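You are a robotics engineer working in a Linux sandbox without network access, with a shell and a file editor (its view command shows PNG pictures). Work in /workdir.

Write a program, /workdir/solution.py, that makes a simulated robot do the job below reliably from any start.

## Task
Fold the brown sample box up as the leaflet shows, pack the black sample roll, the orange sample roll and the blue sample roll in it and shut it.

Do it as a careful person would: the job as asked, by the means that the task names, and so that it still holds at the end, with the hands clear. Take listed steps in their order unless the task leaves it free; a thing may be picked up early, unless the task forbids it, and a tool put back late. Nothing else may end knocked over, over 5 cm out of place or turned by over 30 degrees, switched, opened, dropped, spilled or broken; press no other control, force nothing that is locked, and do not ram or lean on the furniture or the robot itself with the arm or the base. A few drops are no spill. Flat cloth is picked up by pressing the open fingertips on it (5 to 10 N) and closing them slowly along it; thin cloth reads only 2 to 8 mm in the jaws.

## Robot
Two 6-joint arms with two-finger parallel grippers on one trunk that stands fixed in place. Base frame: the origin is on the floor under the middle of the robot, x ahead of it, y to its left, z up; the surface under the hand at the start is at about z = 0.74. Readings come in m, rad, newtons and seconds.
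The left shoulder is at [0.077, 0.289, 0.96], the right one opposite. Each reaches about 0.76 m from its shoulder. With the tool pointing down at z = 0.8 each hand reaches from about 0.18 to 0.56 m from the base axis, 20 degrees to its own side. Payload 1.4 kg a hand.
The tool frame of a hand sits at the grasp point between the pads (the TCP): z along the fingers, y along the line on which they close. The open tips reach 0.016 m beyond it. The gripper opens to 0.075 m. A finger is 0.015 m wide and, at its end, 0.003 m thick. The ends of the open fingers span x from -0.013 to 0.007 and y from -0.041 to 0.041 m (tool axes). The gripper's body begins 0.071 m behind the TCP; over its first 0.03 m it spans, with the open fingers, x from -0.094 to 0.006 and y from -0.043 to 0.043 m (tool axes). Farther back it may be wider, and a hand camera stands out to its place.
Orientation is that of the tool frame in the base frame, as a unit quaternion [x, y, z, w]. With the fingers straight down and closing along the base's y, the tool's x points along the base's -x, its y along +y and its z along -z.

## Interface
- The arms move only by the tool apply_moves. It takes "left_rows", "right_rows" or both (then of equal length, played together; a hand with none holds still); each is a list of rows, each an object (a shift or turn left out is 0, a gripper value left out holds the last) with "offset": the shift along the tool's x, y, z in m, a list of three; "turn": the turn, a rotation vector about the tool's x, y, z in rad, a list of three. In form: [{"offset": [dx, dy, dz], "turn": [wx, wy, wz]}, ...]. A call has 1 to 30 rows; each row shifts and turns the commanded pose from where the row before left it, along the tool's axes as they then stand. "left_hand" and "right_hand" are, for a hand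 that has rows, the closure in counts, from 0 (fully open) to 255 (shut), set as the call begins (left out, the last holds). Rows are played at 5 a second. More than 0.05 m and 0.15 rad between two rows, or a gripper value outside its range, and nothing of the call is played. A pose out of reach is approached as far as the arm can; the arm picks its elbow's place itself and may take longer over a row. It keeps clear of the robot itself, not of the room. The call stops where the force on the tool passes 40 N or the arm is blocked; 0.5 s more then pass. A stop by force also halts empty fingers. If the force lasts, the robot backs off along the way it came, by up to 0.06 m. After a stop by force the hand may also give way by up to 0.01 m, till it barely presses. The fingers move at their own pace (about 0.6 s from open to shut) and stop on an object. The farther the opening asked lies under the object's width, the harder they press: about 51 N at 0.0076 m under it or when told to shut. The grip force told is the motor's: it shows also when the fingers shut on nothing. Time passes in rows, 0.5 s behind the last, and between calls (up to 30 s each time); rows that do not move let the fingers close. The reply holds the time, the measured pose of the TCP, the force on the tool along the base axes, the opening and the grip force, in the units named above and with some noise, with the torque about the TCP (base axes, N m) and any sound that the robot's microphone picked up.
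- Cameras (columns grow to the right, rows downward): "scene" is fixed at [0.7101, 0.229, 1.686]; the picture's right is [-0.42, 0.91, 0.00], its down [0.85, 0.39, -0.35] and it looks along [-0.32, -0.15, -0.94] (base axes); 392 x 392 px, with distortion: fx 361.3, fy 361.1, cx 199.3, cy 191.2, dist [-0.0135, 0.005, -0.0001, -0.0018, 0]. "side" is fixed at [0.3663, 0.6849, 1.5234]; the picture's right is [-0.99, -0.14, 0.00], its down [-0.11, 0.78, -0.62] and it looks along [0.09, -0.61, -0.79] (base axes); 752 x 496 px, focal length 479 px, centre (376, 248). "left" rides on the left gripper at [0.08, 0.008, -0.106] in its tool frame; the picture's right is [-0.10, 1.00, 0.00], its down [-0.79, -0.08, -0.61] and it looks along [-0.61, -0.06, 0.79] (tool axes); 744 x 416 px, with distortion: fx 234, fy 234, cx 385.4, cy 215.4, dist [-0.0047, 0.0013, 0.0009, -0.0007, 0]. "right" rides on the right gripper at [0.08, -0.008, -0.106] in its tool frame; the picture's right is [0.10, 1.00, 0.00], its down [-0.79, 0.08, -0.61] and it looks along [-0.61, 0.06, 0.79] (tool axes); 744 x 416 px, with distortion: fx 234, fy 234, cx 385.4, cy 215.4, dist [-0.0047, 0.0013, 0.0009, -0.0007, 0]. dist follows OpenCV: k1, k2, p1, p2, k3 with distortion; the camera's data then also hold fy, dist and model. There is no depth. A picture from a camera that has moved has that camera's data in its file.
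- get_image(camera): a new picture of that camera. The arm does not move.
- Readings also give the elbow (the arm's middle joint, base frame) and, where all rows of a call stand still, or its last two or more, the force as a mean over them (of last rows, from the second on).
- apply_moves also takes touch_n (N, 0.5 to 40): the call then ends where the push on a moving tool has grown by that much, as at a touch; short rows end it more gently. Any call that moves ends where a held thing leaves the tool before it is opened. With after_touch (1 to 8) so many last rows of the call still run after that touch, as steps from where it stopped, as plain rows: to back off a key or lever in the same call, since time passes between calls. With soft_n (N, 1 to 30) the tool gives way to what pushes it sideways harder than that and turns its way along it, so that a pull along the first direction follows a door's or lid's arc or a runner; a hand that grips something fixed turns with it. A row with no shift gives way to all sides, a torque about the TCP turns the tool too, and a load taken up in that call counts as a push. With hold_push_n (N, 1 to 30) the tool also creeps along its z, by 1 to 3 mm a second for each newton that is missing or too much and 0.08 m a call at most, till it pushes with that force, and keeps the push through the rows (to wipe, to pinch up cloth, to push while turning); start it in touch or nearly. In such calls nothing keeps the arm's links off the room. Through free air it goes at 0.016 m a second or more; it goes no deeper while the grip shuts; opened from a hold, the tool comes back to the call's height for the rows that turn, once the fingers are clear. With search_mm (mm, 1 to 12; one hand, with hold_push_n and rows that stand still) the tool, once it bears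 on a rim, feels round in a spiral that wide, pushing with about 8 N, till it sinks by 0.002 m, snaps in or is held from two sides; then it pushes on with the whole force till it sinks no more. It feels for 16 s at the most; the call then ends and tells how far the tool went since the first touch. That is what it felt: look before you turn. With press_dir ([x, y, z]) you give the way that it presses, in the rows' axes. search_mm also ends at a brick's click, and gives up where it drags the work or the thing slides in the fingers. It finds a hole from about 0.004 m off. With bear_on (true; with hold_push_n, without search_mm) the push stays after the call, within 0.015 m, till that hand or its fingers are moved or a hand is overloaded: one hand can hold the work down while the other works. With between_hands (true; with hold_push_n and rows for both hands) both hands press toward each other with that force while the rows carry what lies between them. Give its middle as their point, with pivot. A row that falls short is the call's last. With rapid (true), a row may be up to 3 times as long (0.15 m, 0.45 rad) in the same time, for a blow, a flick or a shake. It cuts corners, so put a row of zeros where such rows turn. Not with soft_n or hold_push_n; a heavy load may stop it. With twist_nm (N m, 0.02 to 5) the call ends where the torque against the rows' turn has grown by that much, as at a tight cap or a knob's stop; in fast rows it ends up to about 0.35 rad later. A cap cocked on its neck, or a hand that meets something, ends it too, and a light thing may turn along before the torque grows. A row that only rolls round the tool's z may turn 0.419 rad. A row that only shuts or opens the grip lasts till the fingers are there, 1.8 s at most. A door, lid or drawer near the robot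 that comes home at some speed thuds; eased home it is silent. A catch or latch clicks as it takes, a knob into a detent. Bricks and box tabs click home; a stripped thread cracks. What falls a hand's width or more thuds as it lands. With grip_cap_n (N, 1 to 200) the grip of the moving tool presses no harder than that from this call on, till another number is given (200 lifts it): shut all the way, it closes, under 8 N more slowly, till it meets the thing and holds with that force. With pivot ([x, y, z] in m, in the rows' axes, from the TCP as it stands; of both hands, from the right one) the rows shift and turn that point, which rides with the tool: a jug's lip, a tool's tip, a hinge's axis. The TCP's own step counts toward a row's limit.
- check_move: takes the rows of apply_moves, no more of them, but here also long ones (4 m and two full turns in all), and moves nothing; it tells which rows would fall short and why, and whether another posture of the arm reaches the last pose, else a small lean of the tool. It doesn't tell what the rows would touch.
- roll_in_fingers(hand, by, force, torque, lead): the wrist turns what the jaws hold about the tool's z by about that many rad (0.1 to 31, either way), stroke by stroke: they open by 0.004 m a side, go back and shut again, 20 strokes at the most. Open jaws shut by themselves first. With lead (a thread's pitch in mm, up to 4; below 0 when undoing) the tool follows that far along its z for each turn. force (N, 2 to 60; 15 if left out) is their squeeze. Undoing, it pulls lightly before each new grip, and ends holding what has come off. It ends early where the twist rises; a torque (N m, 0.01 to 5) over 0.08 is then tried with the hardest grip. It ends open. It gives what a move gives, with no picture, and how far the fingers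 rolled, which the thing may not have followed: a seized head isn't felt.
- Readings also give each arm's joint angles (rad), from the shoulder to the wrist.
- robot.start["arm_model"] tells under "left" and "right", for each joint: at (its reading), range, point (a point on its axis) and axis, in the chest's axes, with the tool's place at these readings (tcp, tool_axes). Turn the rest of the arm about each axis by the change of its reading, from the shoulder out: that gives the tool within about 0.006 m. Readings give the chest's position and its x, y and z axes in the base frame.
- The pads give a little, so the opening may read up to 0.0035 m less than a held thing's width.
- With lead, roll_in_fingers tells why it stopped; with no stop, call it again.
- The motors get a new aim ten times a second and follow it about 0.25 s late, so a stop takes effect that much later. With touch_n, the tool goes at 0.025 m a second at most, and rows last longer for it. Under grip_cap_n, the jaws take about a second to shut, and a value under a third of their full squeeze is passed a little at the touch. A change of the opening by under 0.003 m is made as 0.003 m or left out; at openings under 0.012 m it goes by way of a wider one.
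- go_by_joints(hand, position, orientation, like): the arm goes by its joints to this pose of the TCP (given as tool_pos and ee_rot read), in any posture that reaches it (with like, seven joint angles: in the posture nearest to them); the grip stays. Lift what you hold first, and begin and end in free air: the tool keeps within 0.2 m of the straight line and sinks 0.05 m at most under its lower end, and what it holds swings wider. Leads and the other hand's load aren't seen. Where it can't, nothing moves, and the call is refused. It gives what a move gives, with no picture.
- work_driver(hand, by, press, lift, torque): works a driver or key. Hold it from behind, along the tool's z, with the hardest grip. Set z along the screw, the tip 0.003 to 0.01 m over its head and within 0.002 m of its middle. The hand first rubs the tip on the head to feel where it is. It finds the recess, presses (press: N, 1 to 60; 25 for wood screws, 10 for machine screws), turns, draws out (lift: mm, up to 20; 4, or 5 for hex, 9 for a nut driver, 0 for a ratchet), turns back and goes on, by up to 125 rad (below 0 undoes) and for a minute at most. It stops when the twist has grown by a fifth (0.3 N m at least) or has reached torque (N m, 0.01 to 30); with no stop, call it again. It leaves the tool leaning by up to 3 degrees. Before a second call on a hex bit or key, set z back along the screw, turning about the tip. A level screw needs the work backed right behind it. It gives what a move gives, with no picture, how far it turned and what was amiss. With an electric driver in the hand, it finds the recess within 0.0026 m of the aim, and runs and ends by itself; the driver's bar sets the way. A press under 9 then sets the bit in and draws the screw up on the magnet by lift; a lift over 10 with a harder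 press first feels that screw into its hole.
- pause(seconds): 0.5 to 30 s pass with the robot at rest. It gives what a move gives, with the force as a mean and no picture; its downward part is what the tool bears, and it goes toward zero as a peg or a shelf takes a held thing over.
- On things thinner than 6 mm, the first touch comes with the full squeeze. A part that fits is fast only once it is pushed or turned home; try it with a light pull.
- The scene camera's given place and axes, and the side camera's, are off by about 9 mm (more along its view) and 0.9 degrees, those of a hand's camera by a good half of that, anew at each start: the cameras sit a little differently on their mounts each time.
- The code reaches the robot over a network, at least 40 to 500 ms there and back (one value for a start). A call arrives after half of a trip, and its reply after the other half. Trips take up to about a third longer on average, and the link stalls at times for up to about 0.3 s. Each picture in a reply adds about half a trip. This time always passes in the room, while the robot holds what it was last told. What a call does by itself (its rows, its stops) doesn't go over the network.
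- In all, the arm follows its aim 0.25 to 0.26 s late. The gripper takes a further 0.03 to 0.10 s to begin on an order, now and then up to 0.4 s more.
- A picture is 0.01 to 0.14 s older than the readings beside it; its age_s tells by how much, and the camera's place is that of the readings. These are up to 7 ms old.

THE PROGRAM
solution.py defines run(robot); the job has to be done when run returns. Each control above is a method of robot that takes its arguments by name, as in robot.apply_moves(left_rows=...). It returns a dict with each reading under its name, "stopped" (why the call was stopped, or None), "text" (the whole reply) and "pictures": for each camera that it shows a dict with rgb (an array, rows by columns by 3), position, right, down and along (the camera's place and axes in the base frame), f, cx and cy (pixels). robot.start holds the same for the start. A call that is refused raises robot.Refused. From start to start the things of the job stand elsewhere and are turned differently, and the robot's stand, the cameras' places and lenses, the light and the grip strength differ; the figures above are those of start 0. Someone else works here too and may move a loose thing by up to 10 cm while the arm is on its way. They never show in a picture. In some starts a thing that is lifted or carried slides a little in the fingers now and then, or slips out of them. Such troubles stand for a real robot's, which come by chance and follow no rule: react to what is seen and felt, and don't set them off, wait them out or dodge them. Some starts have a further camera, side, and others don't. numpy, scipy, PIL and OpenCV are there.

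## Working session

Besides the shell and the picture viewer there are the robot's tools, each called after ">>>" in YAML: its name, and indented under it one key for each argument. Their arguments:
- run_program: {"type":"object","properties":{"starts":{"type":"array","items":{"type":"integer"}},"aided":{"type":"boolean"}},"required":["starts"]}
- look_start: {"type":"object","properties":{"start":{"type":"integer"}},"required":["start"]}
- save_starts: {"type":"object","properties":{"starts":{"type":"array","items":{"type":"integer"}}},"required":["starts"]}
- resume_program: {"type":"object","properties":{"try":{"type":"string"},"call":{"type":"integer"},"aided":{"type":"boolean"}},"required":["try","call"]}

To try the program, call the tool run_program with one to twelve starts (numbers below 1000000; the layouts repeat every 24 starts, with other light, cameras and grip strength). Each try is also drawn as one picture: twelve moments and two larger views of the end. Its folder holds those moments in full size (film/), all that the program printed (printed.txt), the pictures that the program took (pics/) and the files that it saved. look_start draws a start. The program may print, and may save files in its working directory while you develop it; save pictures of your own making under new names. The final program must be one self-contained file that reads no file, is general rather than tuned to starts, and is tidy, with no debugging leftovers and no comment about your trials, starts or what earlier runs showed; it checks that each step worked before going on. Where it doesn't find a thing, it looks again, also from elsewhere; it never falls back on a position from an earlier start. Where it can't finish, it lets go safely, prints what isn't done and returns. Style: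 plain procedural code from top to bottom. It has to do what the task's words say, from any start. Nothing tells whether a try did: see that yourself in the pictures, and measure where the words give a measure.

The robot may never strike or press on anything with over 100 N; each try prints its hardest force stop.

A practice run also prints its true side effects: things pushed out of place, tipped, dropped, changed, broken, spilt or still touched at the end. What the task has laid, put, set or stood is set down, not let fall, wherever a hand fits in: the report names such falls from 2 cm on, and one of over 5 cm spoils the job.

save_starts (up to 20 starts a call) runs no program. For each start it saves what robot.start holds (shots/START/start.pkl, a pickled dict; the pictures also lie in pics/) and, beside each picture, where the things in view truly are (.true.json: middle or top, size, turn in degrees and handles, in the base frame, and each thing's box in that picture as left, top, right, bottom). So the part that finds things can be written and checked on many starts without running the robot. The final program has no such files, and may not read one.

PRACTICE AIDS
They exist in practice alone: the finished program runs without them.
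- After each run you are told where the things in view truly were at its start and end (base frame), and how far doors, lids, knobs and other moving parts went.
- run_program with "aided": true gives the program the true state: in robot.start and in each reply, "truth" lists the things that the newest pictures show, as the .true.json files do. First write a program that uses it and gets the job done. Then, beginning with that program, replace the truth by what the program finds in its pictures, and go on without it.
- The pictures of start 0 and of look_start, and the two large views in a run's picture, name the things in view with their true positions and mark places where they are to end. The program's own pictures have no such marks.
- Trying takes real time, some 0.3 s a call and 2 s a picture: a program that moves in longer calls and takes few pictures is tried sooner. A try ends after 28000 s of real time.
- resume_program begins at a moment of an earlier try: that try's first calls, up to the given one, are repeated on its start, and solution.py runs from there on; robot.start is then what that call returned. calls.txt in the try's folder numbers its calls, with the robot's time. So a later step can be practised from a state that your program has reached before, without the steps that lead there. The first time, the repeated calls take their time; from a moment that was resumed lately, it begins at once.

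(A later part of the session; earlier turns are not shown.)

```bash
cd /workdir && cat src/b_box.py src/d_look.py
```

```text
# ------------------------------------------------------------------ the blank
# Its frame lies under the middle of the floor, u (x) to the right side wall and v (y) to the lid.

CARD = 0.003


def mirrored(outline):
    return [(-u, v) for u, v in outline[::-1]]


def both_halves(outline):
    return outline + mirrored(outline)


SIDE = [(.0815, -.0832), (.1198, -.0832), (.1198, .0832), (.0815, .0832)]
FRONT_EAR = [(.085, -.0832), (.085, -.1325), (.1085, -.1325), (.118, -.114), (.118, -.0832)]
BACK_EAR = [(.118, .0832), (.118, .109), (.1085, .1285), (.085, .1285), (.085, .0832)]
WING = [(.077, .1295), (.085, .132), (.093, .138), (.1015, .1505), (.107, .164), (.107, .2697), (.077, .280)]
TAB = [(.029, -.169), (.029, -.172), (.061, -.172), (.061, -.169)]

# panel: the panel it hangs on, a point of its crease, the axis it folds up about, its convex pieces
PANELS = {
    'floor': (None, None, None, [both_halves([(.0815, -.0866), (.0815, .0866)])]),
    'right side': ('floor', (.0815, 0), -Y, [SIDE]),
    'left side': ('floor', (-.0815, 0), Y, [mirrored(SIDE)]),
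    'right front ear': ('right side', (.1, -.0832), -X, [FRONT_EAR]),
    'left front ear': ('left side', (-.1, -.0832), -X, [mirrored(FRONT_EAR)]),
    'right back ear': ('right side', (.1, .0832), X, [BACK_EAR]),
    'left back ear': ('left side', (-.1, .0832), X, [mirrored(BACK_EAR)]),
    'front wall': ('floor', (0, -.0866), -X, [both_halves([(.083, -.1247), (.083, -.0866)])]),
    'wall top': ('front wall', (0, -.1247), -X, [both_halves([(.080, -.1315), (.080, -.1247)])]),
    'inner wall': ('wall top', (0, -.1315), -X, [both_halves([(.076, -.169), (.079, -.1315)]), TAB, mirrored(TAB)]),
    'back wall': ('floor', (0, .0866), X, [both_halves([(.0815, .0866), (.0815, .1244)])]),
    'lid': ('back wall', (0, .1244), X, [both_halves([(.077, .1244), (.077, .2875)])]),
    'lid flap': ('lid', (0, .2875), X, [both_halves([(.072, .2875), (.061, .3175)])]),
    'right lid wing': ('lid', (.077, .2), -Y, [WING]),
    'left lid wing': ('lid', (-.077, .2), Y, [mirrored(WING)]),
}


def frame(panel, folds):
    """Where the folds (degrees by panel) take a panel from its place in the flat blank."""
    parent, crease, axis, _ = PANELS[panel]
    if parent is None:
        return np.eye(4)
    return frame(parent, folds) @ spin(axis, folds.get(panel, 0), np.array([*crease, CARD / 2]))


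NAMES = list(PANELS)
CREASES = np.array([(*(PANELS[panel][1] or (0, 0)), CARD / 2) for panel in NAMES])
AXES = np.array([0 * X, *[PANELS[panel][2] for panel in NAMES[1:]]])


def hangs_on(panel, other):
    return panel is not None and (panel == other or hangs_on(PANELS[panel][0], other))


CARRIES = np.array([[hangs_on(panel, other) for other in NAMES] for panel in NAMES])


def frames(folds):
    """The frames of all panels."""
    poses = np.tile(np.eye(4), (len(NAMES), 1, 1))
    poses[:, :3, :3] = Rotation.from_rotvec(AXES * np.radians([[folds.get(panel, 0)] for panel in NAMES])).as_matrix()
    poses[:, :3, 3] = CREASES - np.einsum('kij,kj->ki', poses[:, :3, :3], CREASES)
    for i, panel in enumerate(NAMES[1:], 1):
        poses[i] = poses[NAMES.index(PANELS[panel][0])] @ poses[i]
    return poses


def draw_blank():
    """The flat blank as a picture of panel numbers, two pixels to the millimetre."""
    plan = np.full((1400, 1400), 255, np.uint8)
    for i, panel in enumerate(NAMES):
        for outline in PANELS[panel][3]:
            cv2.fillConvexPoly(plan, np.int32(np.round(np.array(outline) * 2000 + 700)), i)
    return plan


PLAN = draw_blank()


def panel_at(points):
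    cells = np.clip(points[..., :2] * 2000 + 700.5, 0, 1399).astype(int)
    return PLAN[cells[..., 1], cells[..., 0]]


def trace_rims():
    """Points along all panels' rims: their place, the direction out of the panel, and the panel's number."""
    points, outward, numbers = [], [], []
    for i, panel in enumerate(NAMES):
        for outline in map(np.array, PANELS[panel][3]):
            for a, b in zip(outline, np.roll(outline, -1, 0)):
                count = int(np.linalg.norm(b - a) / 0.005)
                out = np.cross([*(b - a), 0], Z) / np.linalg.norm(b - a)
                points += [(*(a + (b - a) * (k + 0.5) / count), CARD / 2) for k in range(count)]
                outward += [out * np.sign(out[:2] @ (a - outline.mean(0)))] * count
                numbers += [i] * count
    return np.array(points), np.array(outward), np.array(numbers)


RIM, RIM_OUT, RIM_PANEL = trace_rims()
RIM_ALONG = np.cross(RIM_OUT, Z)
FLUTED = (panel_at(RIM + 0.001 * RIM_OUT) == 255) & (np.abs(RIM_OUT[:, 0]) > 0.7)
FACE = np.array([(u, v, CARD / 2) for u in np.arange(-0.114, 0.12, 0.012) for v in np.arange(-0.165, 0.32, 0.012)])
FACE = FACE[panel_at(FACE) < 255]


def on_panels(poses, numbers, points):
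    return np.einsum('nij,nj->ni', poses[numbers, :3, :3], points) + poses[numbers, :3, 3]


def corners(folds, panels=NAMES):
    return np.vstack([carried(frame(panel, folds), [(u, v, CARD / 2) for outline in PANELS[panel][3] for u, v in outline])
                      for panel in panels])


def surface(folds, panels=NAMES):
    """Points on the rims and all over the faces of these panels."""
    points, numbers = np.vstack([RIM, FACE]), np.r_[RIM_PANEL, panel_at(FACE)]
    chosen = np.isin(numbers, [NAMES.index(panel) for panel in panels])
    return on_panels(frames(folds), numbers[chosen], points[chosen])


# ------------------------------------------------------------------ going through free air

def travel(hand, goal, height=0.83):
    """Up, over by the joints, by the way that leaves most room, and down."""
    start = now.command[hand]
    others = arm_balls(OTHER[hand], reading(OTHER[hand]))
    card = carried(now.box, surface(now.folds)[::2])

    def raised(pose, to):
        poses = np.array([shift(Z * rise) @ pose for rise in np.linspace(0, max(to - pose[2, 3], 0), 8)])
        return poses[max(np.cumprod(ease(hand, poses) > min(0.1, ease(hand, pose) - 0.01)).sum() - 1, 0)]

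    def by_joints(a, b):
        a, b = posture(hand, a)[0], posture(hand, b)[0]
        return [tool_pose(hand, each) for each in np.linspace(a, b, int(np.abs(b - a).max() / 0.12) + 2)]

    def worth(way):
        way = np.array([start, *way, goal])
        gaps = clearance(np.concatenate([way, [blend(a, b, 0.5) for a, b in zip(way, way[1:])]]), opening(hand), card)
        lowest = carried(way[1:-1], TIP)[:, 2].min()
        return (min(ease(hand, way[1:-1], others).min(), 0.4, (lowest - height + 0.06) / 0.05)
                - 10 * (0.03 - gaps).clip(0).sum() - 0.003 * len(way))

    ways = []
    for rise in (0, 0.05, 0.11, 0.17):
        first, last = raised(start, height + rise), raised(goal, height + rise)
        ways.append(by_joints(first, last))
        for aside in (0.15, 0.3, 0.42):
            hub = posture(hand, shift(0.34, aside * SIGN[hand], max(0.92, height + rise)) @ downward(0))[0]
            hub[5] = (posture(hand, first)[0][5] + posture(hand, last)[0][5]) / 2
            ways.append(by_joints(first, tool_pose(hand, hub)) + by_joints(tool_pose(hand, hub), last))
    move(hand, *max(ways, key=worth), goal, step=0.045)
    if hand in now.astray or np.linalg.norm(reading(hand)[:3, 3] - goal[:3, 3]) > 0.025:
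        relax(hand)
        move(hand, goal)
    if np.linalg.norm(reading(hand)[:3, 3] - goal[:3, 3]) > 0.03:
        raise Stuck(f'the {hand} hand did not get where it was sent')


def park(hand):
    aside = shift(0.28, 0.38 * SIGN[hand], 0.95) @ downward(0)
    if not np.allclose(now.command[hand], aside):
        travel(hand, aside, 0.88)


# ------------------------------------------------------------------ keeping track of the box

ANYWHERE = grid(np.arange(0.25, 0.7, 0.015), np.arange(-0.25, 0.45, 0.015), np.arange(-180, 180, 6))
NEAR_BY = grid(np.arange(-0.12, 0.121, 0.01), np.arange(-0.12, 0.121, 0.01), np.arange(-30, 31, 5))
ASKEW = np.array([pose_of(way[:3], Rotation.from_rotvec(way[3:]).as_matrix()) for way in
                  grid([0], (-0.02, 0, 0.02), np.arange(-0.04, 0.041, 0.01), *[np.arange(-0.15, 0.16, 0.05)] * 3)])
CAMERAS = ('scene', 'left', 'right')


def tilt(slant, about):
    """The turn by a slant about a point. A hand's slant is how much more it leans by the readings than in truth."""
    return spin(slant, np.degrees(1), about)


def picture(camera, shot=None):
    """A view, with the camera put where it is known to be and the robot itself marked."""
    view = view_of(camera, shot)
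    if camera == 'scene':
        view.pose = now.scene_fix @ view.pose
        hide_arms(view, camera)
    else:
        view.pose = shift(-reading(camera)[:3, :3] @ now.tips[camera]) @ view.pose
        hide_arms(view, camera)
        view.pose = tilt(-now.slant[camera], carried(reading(camera), TIP)) @ view.pose
    return view


def expect(doubt, folds):
    """Note what a move should have made of these folds, and by how many degrees that may be wrong."""
    now.folds.update(folds)
    now.doubts.update(dict.fromkeys(folds, doubt))


def look(hand, afresh=False):
    """Bring the box's pose and folds up to date by this hand's camera. False if the picture does not show them."""
    now.view, tip, lies_flat = picture(hand), carried(reading(hand), TIP), now.box[2, 2] > 0.99

    def trust(sight):
        jump = carried(sight[0] @ inverse(now.seen[hand]), tip) - tip
        too_far = np.linalg.norm(jump) > (0.06 if afresh else 0.025)
        return sight[-1] - too_far - lies_flat * 12 * max(abs(jump[2]) - 0.012, 0)

    sights = [see_box(now.view, now.seen[hand], now.folds, now.doubts)]
    if afresh and trust(sights[0]) < 0.7 and lies_flat:
        sights += find_boxes(now.view, lying_at(place_of(now.box) + NEAR_BY / 2))
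    elif afresh and trust(sights[0]) < 0.7:
        sights += find_boxes(now.view, shift(tip) @ ASKEW @ shift(-tip) @ now.seen[hand], 0.025)
    seen, folds, doubts, _ = best = max(sights, key=trust)
    if trust(best) < 0.5:
        return False
    if lies_flat:
        slant = np.clip(now.slant[hand] + np.cross(Z, seen[:3, 2]), -0.14, 0.14)
        level, now.slant[hand] = tilt(now.slant[hand] - slant, tip), slant
        seen, now.view.pose = level @ seen, level @ now.view.pose
        now.box = lying_at(place_of(seen))
    now.seen[hand], now.folds = seen, folds
    now.doubts = {panel: min(now.doubts[panel], max(doubts[panel], 2)) for panel in doubts}
    return True


def see_again(hand):
    if not look(hand, afresh=True):
        raise Stuck('the box is not where it should be')


def best_match(view, box, *choices):
    """Of these sets of folds, take on the one that the picture bears out best. Gives its number."""
    sights = [see_box(view, box, {**now.folds, **folds}, {**now.doubts, **dict.fromkeys(folds, 3)}) for folds in choices]
    best = int(np.argmax([sight[-1] for sight in sights]))
    expect(8, {panel: sights[best][1][panel] for panel in choices[best]})
    return best


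def survey():
    """With both hands aside, find the box: near its last place, or else anywhere, by any camera."""
    for hand in SIGN:
        park(hand)
    for camera, places in [('scene', place_of(now.box) + NEAR_BY), *[(camera, ANYWHERE) for camera in CAMERAS]]:
        box, folds, _, agrees = find_box(picture(camera), places)
        if agrees > 0.55:
            now.box = lying_at(place_of(box))
            now.folds.update({panel: folds[panel] for panel in folds if now.doubts[panel] > 7})
            return
    raise Stuck('no camera shows the box')


def depth_in(region):
    return CELL * (ndimage.distance_transform_edt(region) - ndimage.distance_transform_edt(~region))


def align(views):
    """Set the cameras right: the box lies at the mean of the places that they give it. Gives the views that show it."""
    sights = [(view, find_box(view, place_of(now.box) + NEAR_BY / 3)) for view in views]
    sights = [(view, sight[0]) for view, sight in sights if sight[-1] > 0.6]
    if not sights:
        raise Stuck('no camera shows the box clearly')
    places = [place_of(tilt(np.cross(seen[:3, 2], Z) * (view.pose[2, 3] < 1.3), view.pose[:3, 3]) @ seen)
              for view, seen in sights]
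    now.scene_fix = shift(*(np.mean(places, 0) - place_of(now.box))[:2], 0)
    now.box = now.scene_fix @ now.box
    for view, seen in sights:
        view.pose = now.box @ inverse(seen) @ view.pose
    return [view for view, _ in sights]


def chart_table(views):
    """Chart how far each spot lies inside the table's edge, and from whatever stands on it but the box and the rolls."""
    bare = np.any([sample(view.mat * view.clear, project(view, CELLS)).reshape(MAP_SHAPE) > 0.5 for view in views], 0)
    patches = ndimage.label(ndimage.binary_opening(bare, iterations=2))[0]
    if not patches.any():
        raise Stuck('no camera shows the table')
    bare = patches == np.bincount(patches[patches > 0]).argmax()
    table = np.zeros(MAP_SHAPE, np.uint8)
    cv2.fillConvexPoly(table, cv2.convexHull(cv2.findNonZero(np.uint8(bare))), 1)
    now.inside = depth_in(table > 0)
    blank = (panel_at(carried(inverse(now.box), CELLS)) < 255).reshape(MAP_SHAPE)
    hidden = np.roll(np.maximum.accumulate(table), 20, 0) * (np.arange(MAP_SHAPE[0])[:, None] >= 20) * ~bare * ~blank > 0
    standing = ndimage.binary_opening(hidden, iterations=8)
    now.apart = depth_in(~ndimage.binary_dilation(standing, np.ones((3, 3)), 3, hidden))


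# ------------------------------------------------------------------ where to work

PLACE_RANGES = np.arange(0.315, 0.53, 0.0125), np.arange(-0.045, 0.29, 0.025), np.arange(-40, 56, 5)
PLACES = grid(*PLACE_RANGES)


def room(boxes):
    """How well the box lies at these poses: firmly on the table, and clear of other things."""
    card = carried(boxes, np.vstack([corners(now.folds), surface(now.folds)[:len(RIM):8]]))
    margins = [(apart(card).min(-1) - 0.005) / 0.02, (on_map(now.inside, carried(boxes, 0.06 * Y)) - 0.025) / 0.03]
    margins += [(np.linalg.norm(card - spot, axis=-1).min(-1) - ROLL_RADIUS - 0.01) / 0.02 for spot in now.rolls.values()]
    return np.min(margins, 0)


def rate(hand, boxes, ways, near=None):
    """For each box pose and each way (a row of tool poses in the box's frame), the ease of its hardest pose."""
    return ease(hand, boxes[..., None, None, :, :] @ ways, near).min(-1)


def rank(ways):
    """The first ways are preferred; a repeated attempt shuffles that."""
    return np.linspace(0, 0.12, len(ways)) + 0.1 * min(now.attempt, 1) * np.sin(now.attempt * np.arange(len(ways)) ** 2 + 1)


def best_way(hand, ways, near=None):
    suits = np.minimum(rate(hand, now.box, ways, near), 0.6) - rank(ways)
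    return int(suits.argmax()), suits.max()


def choose(hand, ways, near=None):
    index, suits = best_way(hand, ways, near)
    if suits < -0.4:
        raise Stuck(f'the box lies where the {hand} hand cannot work on it')
    return ways[index]


def other_arm(hand):
    return arm_balls(OTHER[hand], reading(OTHER[hand]))


def meets(boxes, hand, ways, beside=None):
    """How well box poses meet a need: a hand, its ways (best first), and maybe the other hand's pose meanwhile."""
    near = None if beside is None else arm_balls(OTHER[hand], boxes[..., None, None, :, :] @ beside)
    return (rate(hand, boxes, ways, near) - np.linspace(0, 0.12, len(ways))).max(-1)


def rate_places(*needs):
    """How well each of PLACES, and those around it, meet all the needs."""
    worth = np.minimum(room(lying_at(PLACES)), 0.6)
    for need in needs:
        worth[worth > 0] = np.minimum(worth[worth > 0], meets(lying_at(PLACES[worth > 0]), *need))
    around = ndimage.grey_erosion(worth.reshape([len(each) for each in PLACE_RANGES]),
                                  footprint=ndimage.generate_binary_structure(3, 1))
    return np.where(worth > 0, (worth + around.ravel().clip(0)) / 2, worth)


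def detour(places):
    """What it costs to bring the box to these places, and from there back to the middle between the arms."""
    return 0.5 * distance(places, place_of(now.box)) + 0.3 * distance(places, (0.41, 0.07, 5))


def better_place(*needs):
    """A place that meets the needs, or None if the box may stay where it is."""
    here = min(room(now.box), *[meets(now.box, *need) for need in needs])
    if here < 0.25:
        worth = rate_places(*needs)
        if here < min(0.6 * worth.max(), worth.max()):
            return PLACES[(worth - detour(PLACES)).argmax()]
    return None


# ------------------------------------------------------------------ moving about the box

def command_for(hand, tool, box=None):
    """The pose to ask for, so that the fingers stand at this pose in the box as the hand's own camera saw it."""
    pose = (now.seen[hand] if box is None else box) @ tool
    return tilt(now.slant[hand], carried(pose, TIP)) @ pose


def pushing(hand, tool, force):
    return loaded(hand, command_for(hand, tool), now.seen[hand][:3, :3] @ force)


def in_box(hand):
    return inverse(now.seen[hand]) @ tilt(-now.slant[hand], carried(reading(hand), TIP)) @ reading(hand)


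def tip_in_box(hand):
    return carried(in_box(hand), TIP)


def approach(hand, tool, width, height=0.83):
    if abs(opening(hand) - width) > 0.002:
        set_jaws(hand, width, rows=1)
    now.seen[hand] = now.box
    travel(hand, command_for(hand, tool), height)
    see_again(hand)


def withdraw(hand, rise=0.06):
    move(hand, reading(hand), shift(Z * rise) @ reading(hand))


def overlook(hand, panels, yaws=(0, 30, -30)):
    """Look at these panels from above, with no trust in the angles that they were believed to have."""
    spot = 0.6 * corners(now.folds, panels).mean(0)
    height = max(corners(now.folds)[:, 2].max() + 0.035, 0.125) - spot[2]
    ways = np.array([[tip_at(spot, downward(yaw, pitch)) @ shift(-height / cos(pitch) * Z)]
                     for pitch in (0, 15, 30) for yaw in yaws])
    if now.hold is None:
        park(OTHER[hand])
    expect(12, {panel: now.folds[panel] for panel in panels if panel in now.folds})
    approach(hand, choose(hand, ways, other_arm(hand))[0], 0.075)


def stand(hand, panels, low, high=180):
    """Whether these folds all lie between two angles; if not, they get a second look from elsewhere."""
    slack = 2 * max(now.attempt - 1, 0)
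    for yaws in ((0, 30, -30), (-60, 60, -40, 40)):
        overlook(hand, panels, yaws)
        if all(low - slack <= now.folds[panel] <= high + slack for panel in panels):
            return True
    return False
```

```bash
cd /workdir && cat src/e_fold.py
```

```text
# ------------------------------------------------------------------ sliding the blank

SIDES, WINGS = ('right side', 'left side'), ('right lid wing', 'left lid wing')
BACK_EARS, FRONT_EARS = ('left back ear', 'right back ear'), ('left front ear', 'right front ear')

# Spots on the blank's edge, with the heading into the card.
# The last is on its face, for when something stands too near.
EDGES = [*[(u * su, v, 90 + 90 * su) for su in (1, -1)
           for u, v in ((.077, -.157), (.119, -.1), (.12, -.035), (.12, .035), (.119, .1), (.107, .18), (.107, .25), (.066, .305))],
         *[(u, v, inward) for u in (-.04, .04) for v, inward in ((-.172, 90), (.3175, -90))], (-.02, .065, 180)]
MIDDLE, SPREAD = np.array([0, 0.07, 0]), 0.13


def slid(spot, way):
    """The blank's poses, centimetre by centimetre, as a fingertip pushes it this way at a spot of its edge."""
    turn = np.cross(spot - MIDDLE, way) / SPREAD ** 2
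    time = 0.01 / np.linalg.norm(way + np.cross(turn, spot - MIDDLE))
    step = shift(time * way) @ spin(turn, np.degrees(time), MIDDLE)
    return np.array([np.linalg.matrix_power(step, count) for count in range(13)])


def edge_tools(u, v, inward):
    """Shut fingers on the table beside the edge, with a steep side of theirs to it."""
    return [tip_at((u, v, 0) - 0.003 * heading(inward), spin(heading(inward - 90), lean) @ downward(inward + yaw, pitch))
            for yaw, pitch, lean in ((90, 0, 0), (-90, 0, 0), (90, 20, 0), (-90, 20, 0), (90, -15, 0), (-90, -15, 0),
                                     (135, 15, 0), (-135, 15, 0), (90, 10, -20), (-90, 10, -20), (180, 12, 0), (180, 28, 0),
                                     (0, 25, 0))]


def best_push(goals, worth):
    """The push that brings the blank nearest to a goal: the hand, its poses to begin with, and the blank's poses."""
    pushes = [(u, v, inward, aside) for u, v, inward in EDGES for aside in (0, 18, -18)]
    boxes = now.box @ np.array([slid(np.array([u, v, 0]), heading(inward + aside)) for u, v, inward, aside in pushes])
    tools = np.array([edge_tools(*push[:3]) for push in pushes])
    outside = np.array([shift(-0.022 * heading(push[2])) for push in pushes])[:, None] @ tools
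    starts = np.stack([shift(0.05 * Z) @ outside, shift(-0.004 * Z) @ outside, shift(-0.004 * Z) @ tools], 2)
    short = (distance(place_of(boxes)[..., None, :], goals) - 0.1 * worth).min(-1) + 0.001 * np.arange(boxes.shape[1])
    short[-3:] += 0.06
    free = room(boxes) > min(room(now.box) - 0.05, 0.2)
    costs = []
    for hand in SIGN:
        suits = np.minimum(ease(hand, boxes[:, :, None] @ starts[:, None, :, 2]), ease(hand, now.box @ starts).min(-1)[:, None])
        suits = np.minimum.accumulate(suits * free[..., None], 1).clip(0, 0.5)
        costs.append((short[..., None] - 0.02 * suits + 0.03 * rank(tools[0]) + (suits < 0.15))[:, 2:])
    hand, push, count, tool = np.unravel_index(np.argmin(costs), np.shape(costs))
    if np.min(costs) > 0.9:
        raise Stuck('the blank lies where I cannot push it')
    return list(SIGN)[hand], starts[push, tool], inverse(now.box) @ boxes[push, :count + 3]


def push_blank(hand, starts, slides):
    above, outside, tool = starts
    park(OTHER[hand])
    approach(hand, above, 0)
    settle(hand, command_for(hand, shift(0.016 * Z) @ outside), 4)
    look(hand)
    press = 10 if panel_at(carried(outside, TIP)) < 255 else 4
    move(hand, *[pushing(hand, each, -press * Z) for each in (outside, *(slides @ tool))], step=0.012)
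    for _ in range(3):
        short = (carried(command_for(hand, slides[-1] @ tool), TIP) - carried(reading(hand), TIP)) * [1, 1, 0]
        if np.linalg.norm(short) > 0.004:
            move(hand, shift(short) @ now.command[hand], step=0.012)
    now.box, now.seen[hand] = now.box @ slides[-1], now.seen[hand] @ slides[-1]
    withdraw(hand, 0.07)
    see_again(hand)


def slide_blank_for(*needs):
    """Push the flat blank by its edges till it lies in the middle between the arms, where it suits the needs."""
    def central(places):
        return np.minimum((0.15 - places[..., 1]) / 0.1, (48 - places[..., 2]) / 30)

    worth = np.minimum(rate_places(*needs), central(PLACES))
    goals = worth > 0.6 * worth.max()
    for pushes in range(10):
        here = min(room(now.box), central(place_of(now.box)), *[meets(now.box, *need) for need in needs])
        if here > min(0.25, 0.6 * worth.max()) - 0.02 * pushes:
            return
        push_blank(*best_push(PLACES[goals], worth[goals]))
    raise Stuck('the blank does not slide to where I can fold it')


# ------------------------------------------------------------------ holding the card down

def hold_ways(u, v, headings):
    """Ways to stand the shut fingers on a spot of the card, leaning out toward one of the headings."""
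    tools = np.array([tip_at((u, v, CARD), leaning(yaw, toward, lean))
                      for toward in headings for lean in (20, 30, 10) for yaw in range(0, 360, 30)])
    return np.stack([shift(Z * z) @ tools for z in (0, 0.06, -0.015)], 1)


def clear_of(ways, gaps, enough):
    """The ways whose gap is wide enough, or else those that come nearest to it."""
    return ways[gaps >= min(enough, gaps.max() - 0.001)]


def floor_holds(v):
    ways = hold_ways(0, v, 90 * np.sign(v) + np.array([0, 30, -30]))
    return clear_of(ways, clearance(ways[:, 0], 0, surface(now.folds, BACK_EARS + FRONT_EARS)), 0.005)


def hold_down(hand, ways, work, force):
    """Press the card on the table, clear of the poses at which the other hand will work."""
    tool, above, _ = choose(hand, ways, arm_balls(OTHER[hand], now.box @ work).reshape(-1, 4))
    park(OTHER[hand])
    approach(hand, above, 0)
    settle(hand, command_for(hand, shift(0.012 * Z) @ tool))
    move(hand, pushing(hand, tool, force * Z), pushing(hand, tool, force), step=0.012)


# ------------------------------------------------------------------ holding card by its faces

BACK = shift(-0.045 * Z)
OVERBENT, SLACK = 148, 15
CARRYING = [(slant, v) for slant in (0, 20, -20) for v in (0.03, -0.03)]


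def grips_on(spot, headings):
    """Tool poses in the flat blank, with the fingertips at a spot and the card between the pads."""
    return np.array([tip_at((*spot, CARD / 2), pose_of((0, 0, 0), np.c_[np.cross(up, heading(h)), up, heading(h)]))
                     for h in headings for up in (Z, -Z)])


def grip_held(hand, panel):
    held = inverse(frame(panel, now.folds)) @ in_box(hand)
    return grips_on(carried(held, TIP)[:2], [np.degrees(np.arctan2(held[1, 2], held[0, 2]))])[int(held[2, 1] < 0)]


def rest_after(panel, angle):
    """Where a crease springs back to when it has been bent to this angle."""
    return np.clip(now.folds[panel], 0.61 * angle - 2, 1.39 * angle + 9)


def turning(panel, grips, first, last):
    """For each grip: backed off, at the panel, turning it from first to last, back to its rest, and backed off."""
    rest = rest_after(panel, last)
    angles = (*np.linspace(first, last, 6), (last + rest) / 2, rest)
    tools = np.array([frame(panel, {**now.folds, panel: angle}) for angle in angles]) @ grips[:, None]
    entry = tools[:, :1].copy()
    entry[..., :3, 3] += carried(frame(panel, now.folds) @ grips[:, None], TIP) - carried(entry, TIP)
    return np.concatenate([entry @ BACK, entry, tools, tools[:, -1:] @ BACK], 1)


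def take(hand, panel, tool, width=0.03, look_from=0.0):
    """Bring the open jaws over a panel, following it if it is seen elsewhere, and shut them on it."""
    grip = inverse(frame(panel, now.folds)) @ tool
    approach(hand, shift(look_from * Z) @ tool @ BACK, width)
    settle(hand, command_for(hand, frame(panel, now.folds) @ grip @ shift(-0.03 * Z)))
    look(hand)
    tool = frame(panel, now.folds) @ grip
    correct(hand, command_for(hand, tool), 6)
    if (inverse(tool) @ in_box(hand))[2, 3] < -0.012:
        raise Stuck('the fingers do not get over the card')
    shut_on_card(hand)


def shut_on_card(hand):
    set_jaws(hand, 0, 60, 4)
    if opening(hand) < 0.001:
        raise Stuck('the fingers shut on nothing')


def let_go(hand, tool, width=0.025):
    set_jaws(hand, width)
    move(hand, command_for(hand, tool @ BACK))
    look(hand)


def overbend(hand, way, seconds, most, bent=None):
    """Lead a held panel along its way, keep it a while at the farthest, and bring it back to its rest."""
    move(hand, *[command_for(hand, tool) for tool in way[2:-3]])
    if bent:
        expect(6, bent)
        look(hand)
    correct(hand, command_for(hand, way[-4]), most)
    wait(seconds)
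    move(hand, *[command_for(hand, tool) for tool in way[-3:-1]])


def carry_for(hand, tool, *needs):
    """With the box held at this tool pose, bring it to the best place for what comes next."""
    start = place_of(now.box)
    worth = rate_places(*needs)
    places = PLACES[worth > 0]
    boxes = lying_at(start + np.array([0.33, 0.67, 1])[:, None, None] * (places - start))
    holdable = rate(hand, boxes, np.array([[tool, tool @ BACK]]))[..., 0].min(0)
    worth = np.minimum(worth[worth > 0], 2 * holdable) - detour(places)
    if len(places) and holdable[worth.argmax()] > 0:
        boxes = boxes[:, worth.argmax()]
        seen = boxes @ inverse(now.box) @ now.seen[hand]
        move(hand, *[command_for(hand, tool, box) for box in (*(shift(0.003 * Z) @ seen), seen[-1])], step=0.02, turn_step=0.1)
        now.box, now.seen[hand] = boxes[-1], seen[-1]


def wall_grips(slants, angles=None):
    """Grips on the standing side walls, with room for the fingers beside ears that are folded in."""
    highest = max(now.folds[side] for side in SIDES)
    angles = angles or {side: np.clip(now.folds[side], 72, 90) for side in SIDES if now.folds[side] > min(highest - 1, 50)}
    tools = np.array([frame(side, angles) @ grip for slant, v in slants for su, side in zip((1, -1), SIDES) if side in angles
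                      for grip in grips_on((0.099 * su, v), [90 + 90 * su + su * slant])])
    ears = surface(now.folds, ['lid', 'lid flap', *WINGS, *[ear for ear in BACK_EARS + FRONT_EARS if now.folds[ear] > 40]])
    return clear_of(tools, clearance(tools @ shift(0.008 * Z), 0.03, ears), 0.004)


def side_at(tool):
    return SIDES[int(tool[0, 3] < 0)]


def move_box_for(*needs):
    """Take the box by a side wall and set it where it suits the needs."""
    for _ in range(3):
        place = better_place(*needs)
        if place is None:
            break
        tools = wall_grips(CARRYING)
        ways, boxes = np.stack([tools, tools @ BACK], 1), lying_at(np.linspace(place_of(now.box), place, 5))
        worth = {hand: np.minimum.accumulate(rate(hand, boxes, ways)).clip(0, 0.5).sum(0) - rank(ways) for hand in SIGN}
        hand = max(SIGN, key=lambda hand: worth[hand].max())
        tool = tools[worth[hand].argmax()]
        park(OTHER[hand])
        take(hand, side_at(tool), tool)
        carry_for(hand, tool, *needs)
        let_go(hand, tool, 0.03)


# ------------------------------------------------------------------ the side walls

WIDE = 0.034
SIDES_UP, SIDES_SQUARE = (82, 93), 84.5
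HEAVES = [(lean, yaw, pitch) for lean in (20, 12) for yaw, pitch in ((-90, 12), (-90, 0), (-90, 24), (90, -12), (90, -24))]
NUDGE, HEAVE = np.array([0, 4, 10, 16, 22, 28]), np.array([3.5, 8, 15, 25, 35, 45, 55, 64])
FAR_EDGE = np.array([0.1198, 0.02, 0.0005])


def heaved(angle):
    """The blank, turned up about the crease of its left side wall."""
    return inverse(frame('left side', {'left side': angle}))


def edge_pad(angle, yaw, lean, pitch, up=0.0):
    """Open jaws, leant out over the right side wall; the outer pad meets its cut edge, so far up from the tip."""
    return tip_at(carried(heaved(angle), FAR_EDGE), spin(Y, lean) @ downward(yaw, pitch), TIP - up * Z - Y * sin(yaw) * WIDE / 2)


def under_edge(angle, lean, yaw, pitch):
    return edge_pad(angle, yaw, lean, pitch, np.interp(angle, (4, 50), (0.012, 0.017)))


def heave_ways():
    """Above the edge; pressing on it while the blank is nudged up; under it while the blank is heaved up."""
    return np.array([[shift(0.02, 0, 0.07) @ edge_pad(0, yaw, lean, pitch),
                      *[edge_pad(angle, yaw, 12 - 0.3 * angle, pitch) for angle in NUDGE],
                      *[under_edge(angle, lean, yaw, pitch) for angle in HEAVE]] for lean, yaw, pitch in HEAVES])


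def clamp_ways():
    ways = hold_ways(-0.094, -0.03, (-135, -110, -160))
    lifted = np.vstack([carried(heaved(angle), surface({}, ['floor', 'front wall', 'inner wall'])) for angle in (35, 70)])
    return clear_of(ways, clearance(ways[:, 0], 0, lifted), 0.004)


def see_lift(above):
    """By how many degrees the clamped blank stands off the table. Its edge is from now on where it is seen."""
    travel('left', command_for('left', above), 0.8)
    view, flat = picture('left'), now.seen['left']
    seen, _, _, agrees = max([see_box(view, flat @ heaved(angle), {**now.folds, 'left side': angle}, now.doubts)
                              for angle in (2, 10, 20)], key=lambda sight: sight[-1])
    if agrees < 0.5:
        raise Stuck('the blank is not where it should be')
    edge = carried(seen, FAR_EDGE)
    lift = np.degrees(np.arcsin(np.clip((edge[2] - flat[2, 3]) / 0.2, 0, 1)))
    flat = lying_at(place_of(seen))
    now.seen['left'] = shift(edge - carried(flat @ heaved(lift), FAR_EDGE)) @ flat
    return lift


def nudge_blank(tools):
    """Friction on the cut edge lifts the blank far enough for the crease to keep it a little off the table."""
    settle('left', command_for('left', shift(0.01, 0, 0.008) @ tools[0]))
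    look('left')
    move('left', *[pushing('left', tools[0], force) for force in (-4 * Z, -7 * X - 3 * Z)], step=0.012)
    up = [pushing('left', tool, heaved(angle)[:3, :3] @ (Z - 7 * X)) for tool, angle in zip(tools, NUDGE)]
    move('left', *up, step=0.025)
    move('left', *up[:1:-1], command_for('left', shift(0.025 * X) @ tools[2]), step=0.02)


def heave_edge(lift, *lean_yaw_pitch):
    """Get the pad under the raised edge, push it far up and shut the jaws on it. False if it has slipped off."""
    angles = [max(lift, HEAVE[0]), *HEAVE[HEAVE > max(lift, HEAVE[0]) + 2]]
    tools = [under_edge(angle, *lean_yaw_pitch) for angle in angles]
    move('left', command_for('left', shift(0.02, 0, 0.006) @ tools[0]))
    move('left', pushing('left', shift(0.016 * X) @ tools[0], -2 * Z), step=0.012)
    for tool, angle in zip(tools, angles):
        push = heaved(angle)[:3, :3] @ (Z - np.interp(angle, (30, 55), (6, 2)) * X)
        move('left', pushing('left', tool, push), step=0.015)
    set_jaws('left', 0, 60, 4)
    return opening('left') > 0.001


def heave_blank():
    """Clamp the left side wall and heave the blank up by its other edge, which ends between the left fingers."""
    ways = heave_ways()
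    slide_blank_for(('left', ways[:, ::2]), ('right', clamp_ways()))
    index = best_way('left', ways)[0]
    above, nudges = ways[index, 0], ways[index, 1:1 + len(NUDGE)]
    park('right')
    approach('left', above, WIDE)
    hold_down('right', clamp_ways(), ways[index], -20 * Z + 3 * X)
    for _ in range(3):
        lift = see_lift(above)
        if lift < 4:
            nudge_blank(nudges)
            lift = see_lift(above)
        if heave_edge(lift, *HEAVES[index]):
            break
        move('left', command_for('left', shift(0.06 * Z) @ above), **jaws('left', WIDE))
    else:
        raise Stuck("the blank's edge slips off the finger")
    expect(15, {'left side': 35, 'right side': 20})
    _, yaw, pitch = HEAVES[index]
    grip = grips_on((0.103, 0.02), [180 - pitch * sin(yaw)])[int(yaw < 0)]
    lower = [command_for('left', heaved(angle) @ frame('right side', {'right side': fold}) @ grip)
             for angle, fold in ((68, 8), (40, 38), (20, 60), (0, 82))]
    move('left', lower[0])
    wait(15)
    move('left', lower[1])
    move('right', reading('right'), command_for('right', shift(-0.01, -0.03, 0.06) @ in_box('right')))
    park('right')
    move('left', *lower[2:])
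    expect(10, {'left side': 35, 'right side': 80})
    see_again('left')


def side_grips(side):
    su = np.sign(PANELS[side][1][0])
    return np.vstack([grips_on((0.102 * su, v), [90 + 90 * su + slant])
                      for slant in (0, 15, -15, 30, -30) for v in (0, -0.04)])


def side_takes(side):
    return turning(side, side_grips(side), min(now.folds[side] + SLACK, 90), 90)[:, [0, 1, 4, 7]]


def fold_held_side(side, last):
    """Bend a side wall far past square, or back if it leans in; the table keeps the floor from following."""
    way = turning(side, grip_held('left', side)[None], 90, last)[0]
    carry_for('left', way[2], ('left', way[None, 2:]))
    overbend('left', shift(-0.002 * Z) @ way, 20 if last > 90 else 0.5, 4)
    expect(5, {side: 88})
    expect(12, {ear: -18 for ear in BACK_EARS + FRONT_EARS if PANELS[ear][0] == side})
    other_is_up = min(now.folds[each] for each in SIDES) > 70
    carry_for('left', way[-2], *(ear_needs('left', BACK_EARS) if other_is_up else
                                 [('left', side_takes(min(SIDES, key=now.folds.get)))]))
    let_go('left', way[-2])


def fold_side(side):
    last = 58 if now.folds[side] > 90 else OVERBENT + 2 * now.attempt
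    move_box_for(('left', side_takes(side)))
    takes, turns = side_takes(side), turning(side, side_grips(side), 90, last)[:, [2, 5, 7]]
    suits = np.minimum(rate('left', now.box, takes), 0.4) - rank(takes)
    for i in np.argsort(-suits)[:6]:
        suits[i] += 1 + min(rate_places(('left', turns[i:i + 1])).max(), 0.4)
    park('right')
    take('left', side, takes[suits.argmax(), 1])
    move('left', *[command_for('left', tool) for tool in takes[suits.argmax(), 2:]])
    expect(6, {side: 88})
    see_again('left')
    fold_held_side(side, last)


def fold_sides():
    crooked = [side for side in SIDES if not SIDES_UP[0] <= now.folds[side] <= SIDES_UP[1]]
    if now.folds['right side'] < 35:
        heave_blank()
        fold_held_side('right side', OVERBENT)
        crooked = ['left side']
    for side in crooked:
        fold_side(side)


def square_sides():
    """A side wall that leans out lets the front wall overshoot. Held a while past square, it stands straighter."""
    for side in [side for side in SIDES if now.folds[side] < SIDES_SQUARE]:
        tools = wall_grips(CARRYING, {side: min(93 + 1.5 * (SIDES_SQUARE - now.folds[side]), 100)})
        ways = np.stack([tools, tools @ BACK], 1)
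        hand = max(SIGN, key=lambda hand: best_way(hand, ways)[1])
        tool = choose(hand, ways)[0]
        park(OTHER[hand])
        take(hand, side, tool)
        move(hand, pushing(hand, tool, -4 * Z))
        wait(15)
        expect(4, {side: 87})
        let_go(hand, tool, 0.03)


# ------------------------------------------------------------------ the ears

def ear_ways(ear, first, last):
    su, sv = np.sign(PANELS[ear][1])
    grips = grips_on((0.099 * su, 0.113 * sv), 90 + 90 * su + su * sv * np.array([12, 0, 24, -10]))
    ways = turning(ear, grips, first, last)
    return clear_of(ways, clearance(ways[:, -4], CARD, surface(now.folds, [PANELS[ear][0]])), 0.002)


def ear_needs(hand, ears):
    return [*[(hand, ear_ways(ear, -8, OVERBENT)[:, [2, 4, 6, 7]]) for ear in ears],
            (OTHER[hand], floor_holds(-0.108 * SIGN[hand]))]


def best_ear_way(hand, ear, aim, near=None):
    """The best way to turn an ear, and how far it leads: to the aim, or as far as the wrist can in one go."""
    for last in (aim, 125, 100, 75):
        ways = ear_ways(ear, now.folds[ear] + SLACK, last)
        index, suits = best_way(hand, ways, near)
        if suits > 0.05:
            break
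    return ways[index], last


def fold_ears(hand, ears, aim, enough):
    """One hand presses the floor on the table; the other takes each ear from above and turns it far in."""
    ears = [ear for ear in ears if now.folds[ear] < enough]
    if not ears:
        return
    aim += 2 * now.attempt
    move_box_for(*ear_needs(hand, ears))
    work = np.vstack([best_ear_way(hand, ear, aim)[0] for ear in ears])
    hold_down(OTHER[hand], floor_holds(-0.108 * SIGN[hand]), work, -18 * Z)
    for ear in ears:
        for _ in range(2):
            way, last = best_ear_way(hand, ear, aim, other_arm(hand))
            rest = rest_after(ear, last)
            take(hand, ear, way[1])
            overbend(hand, way, 15 if last == aim else 0.5, 8, {ear: last})
            expect(8, {ear: rest})
            let_go(hand, way[-2])
            if last == aim:
                break
    withdraw(hand, 0.02)
    park(hand)
    withdraw(OTHER[hand])
```

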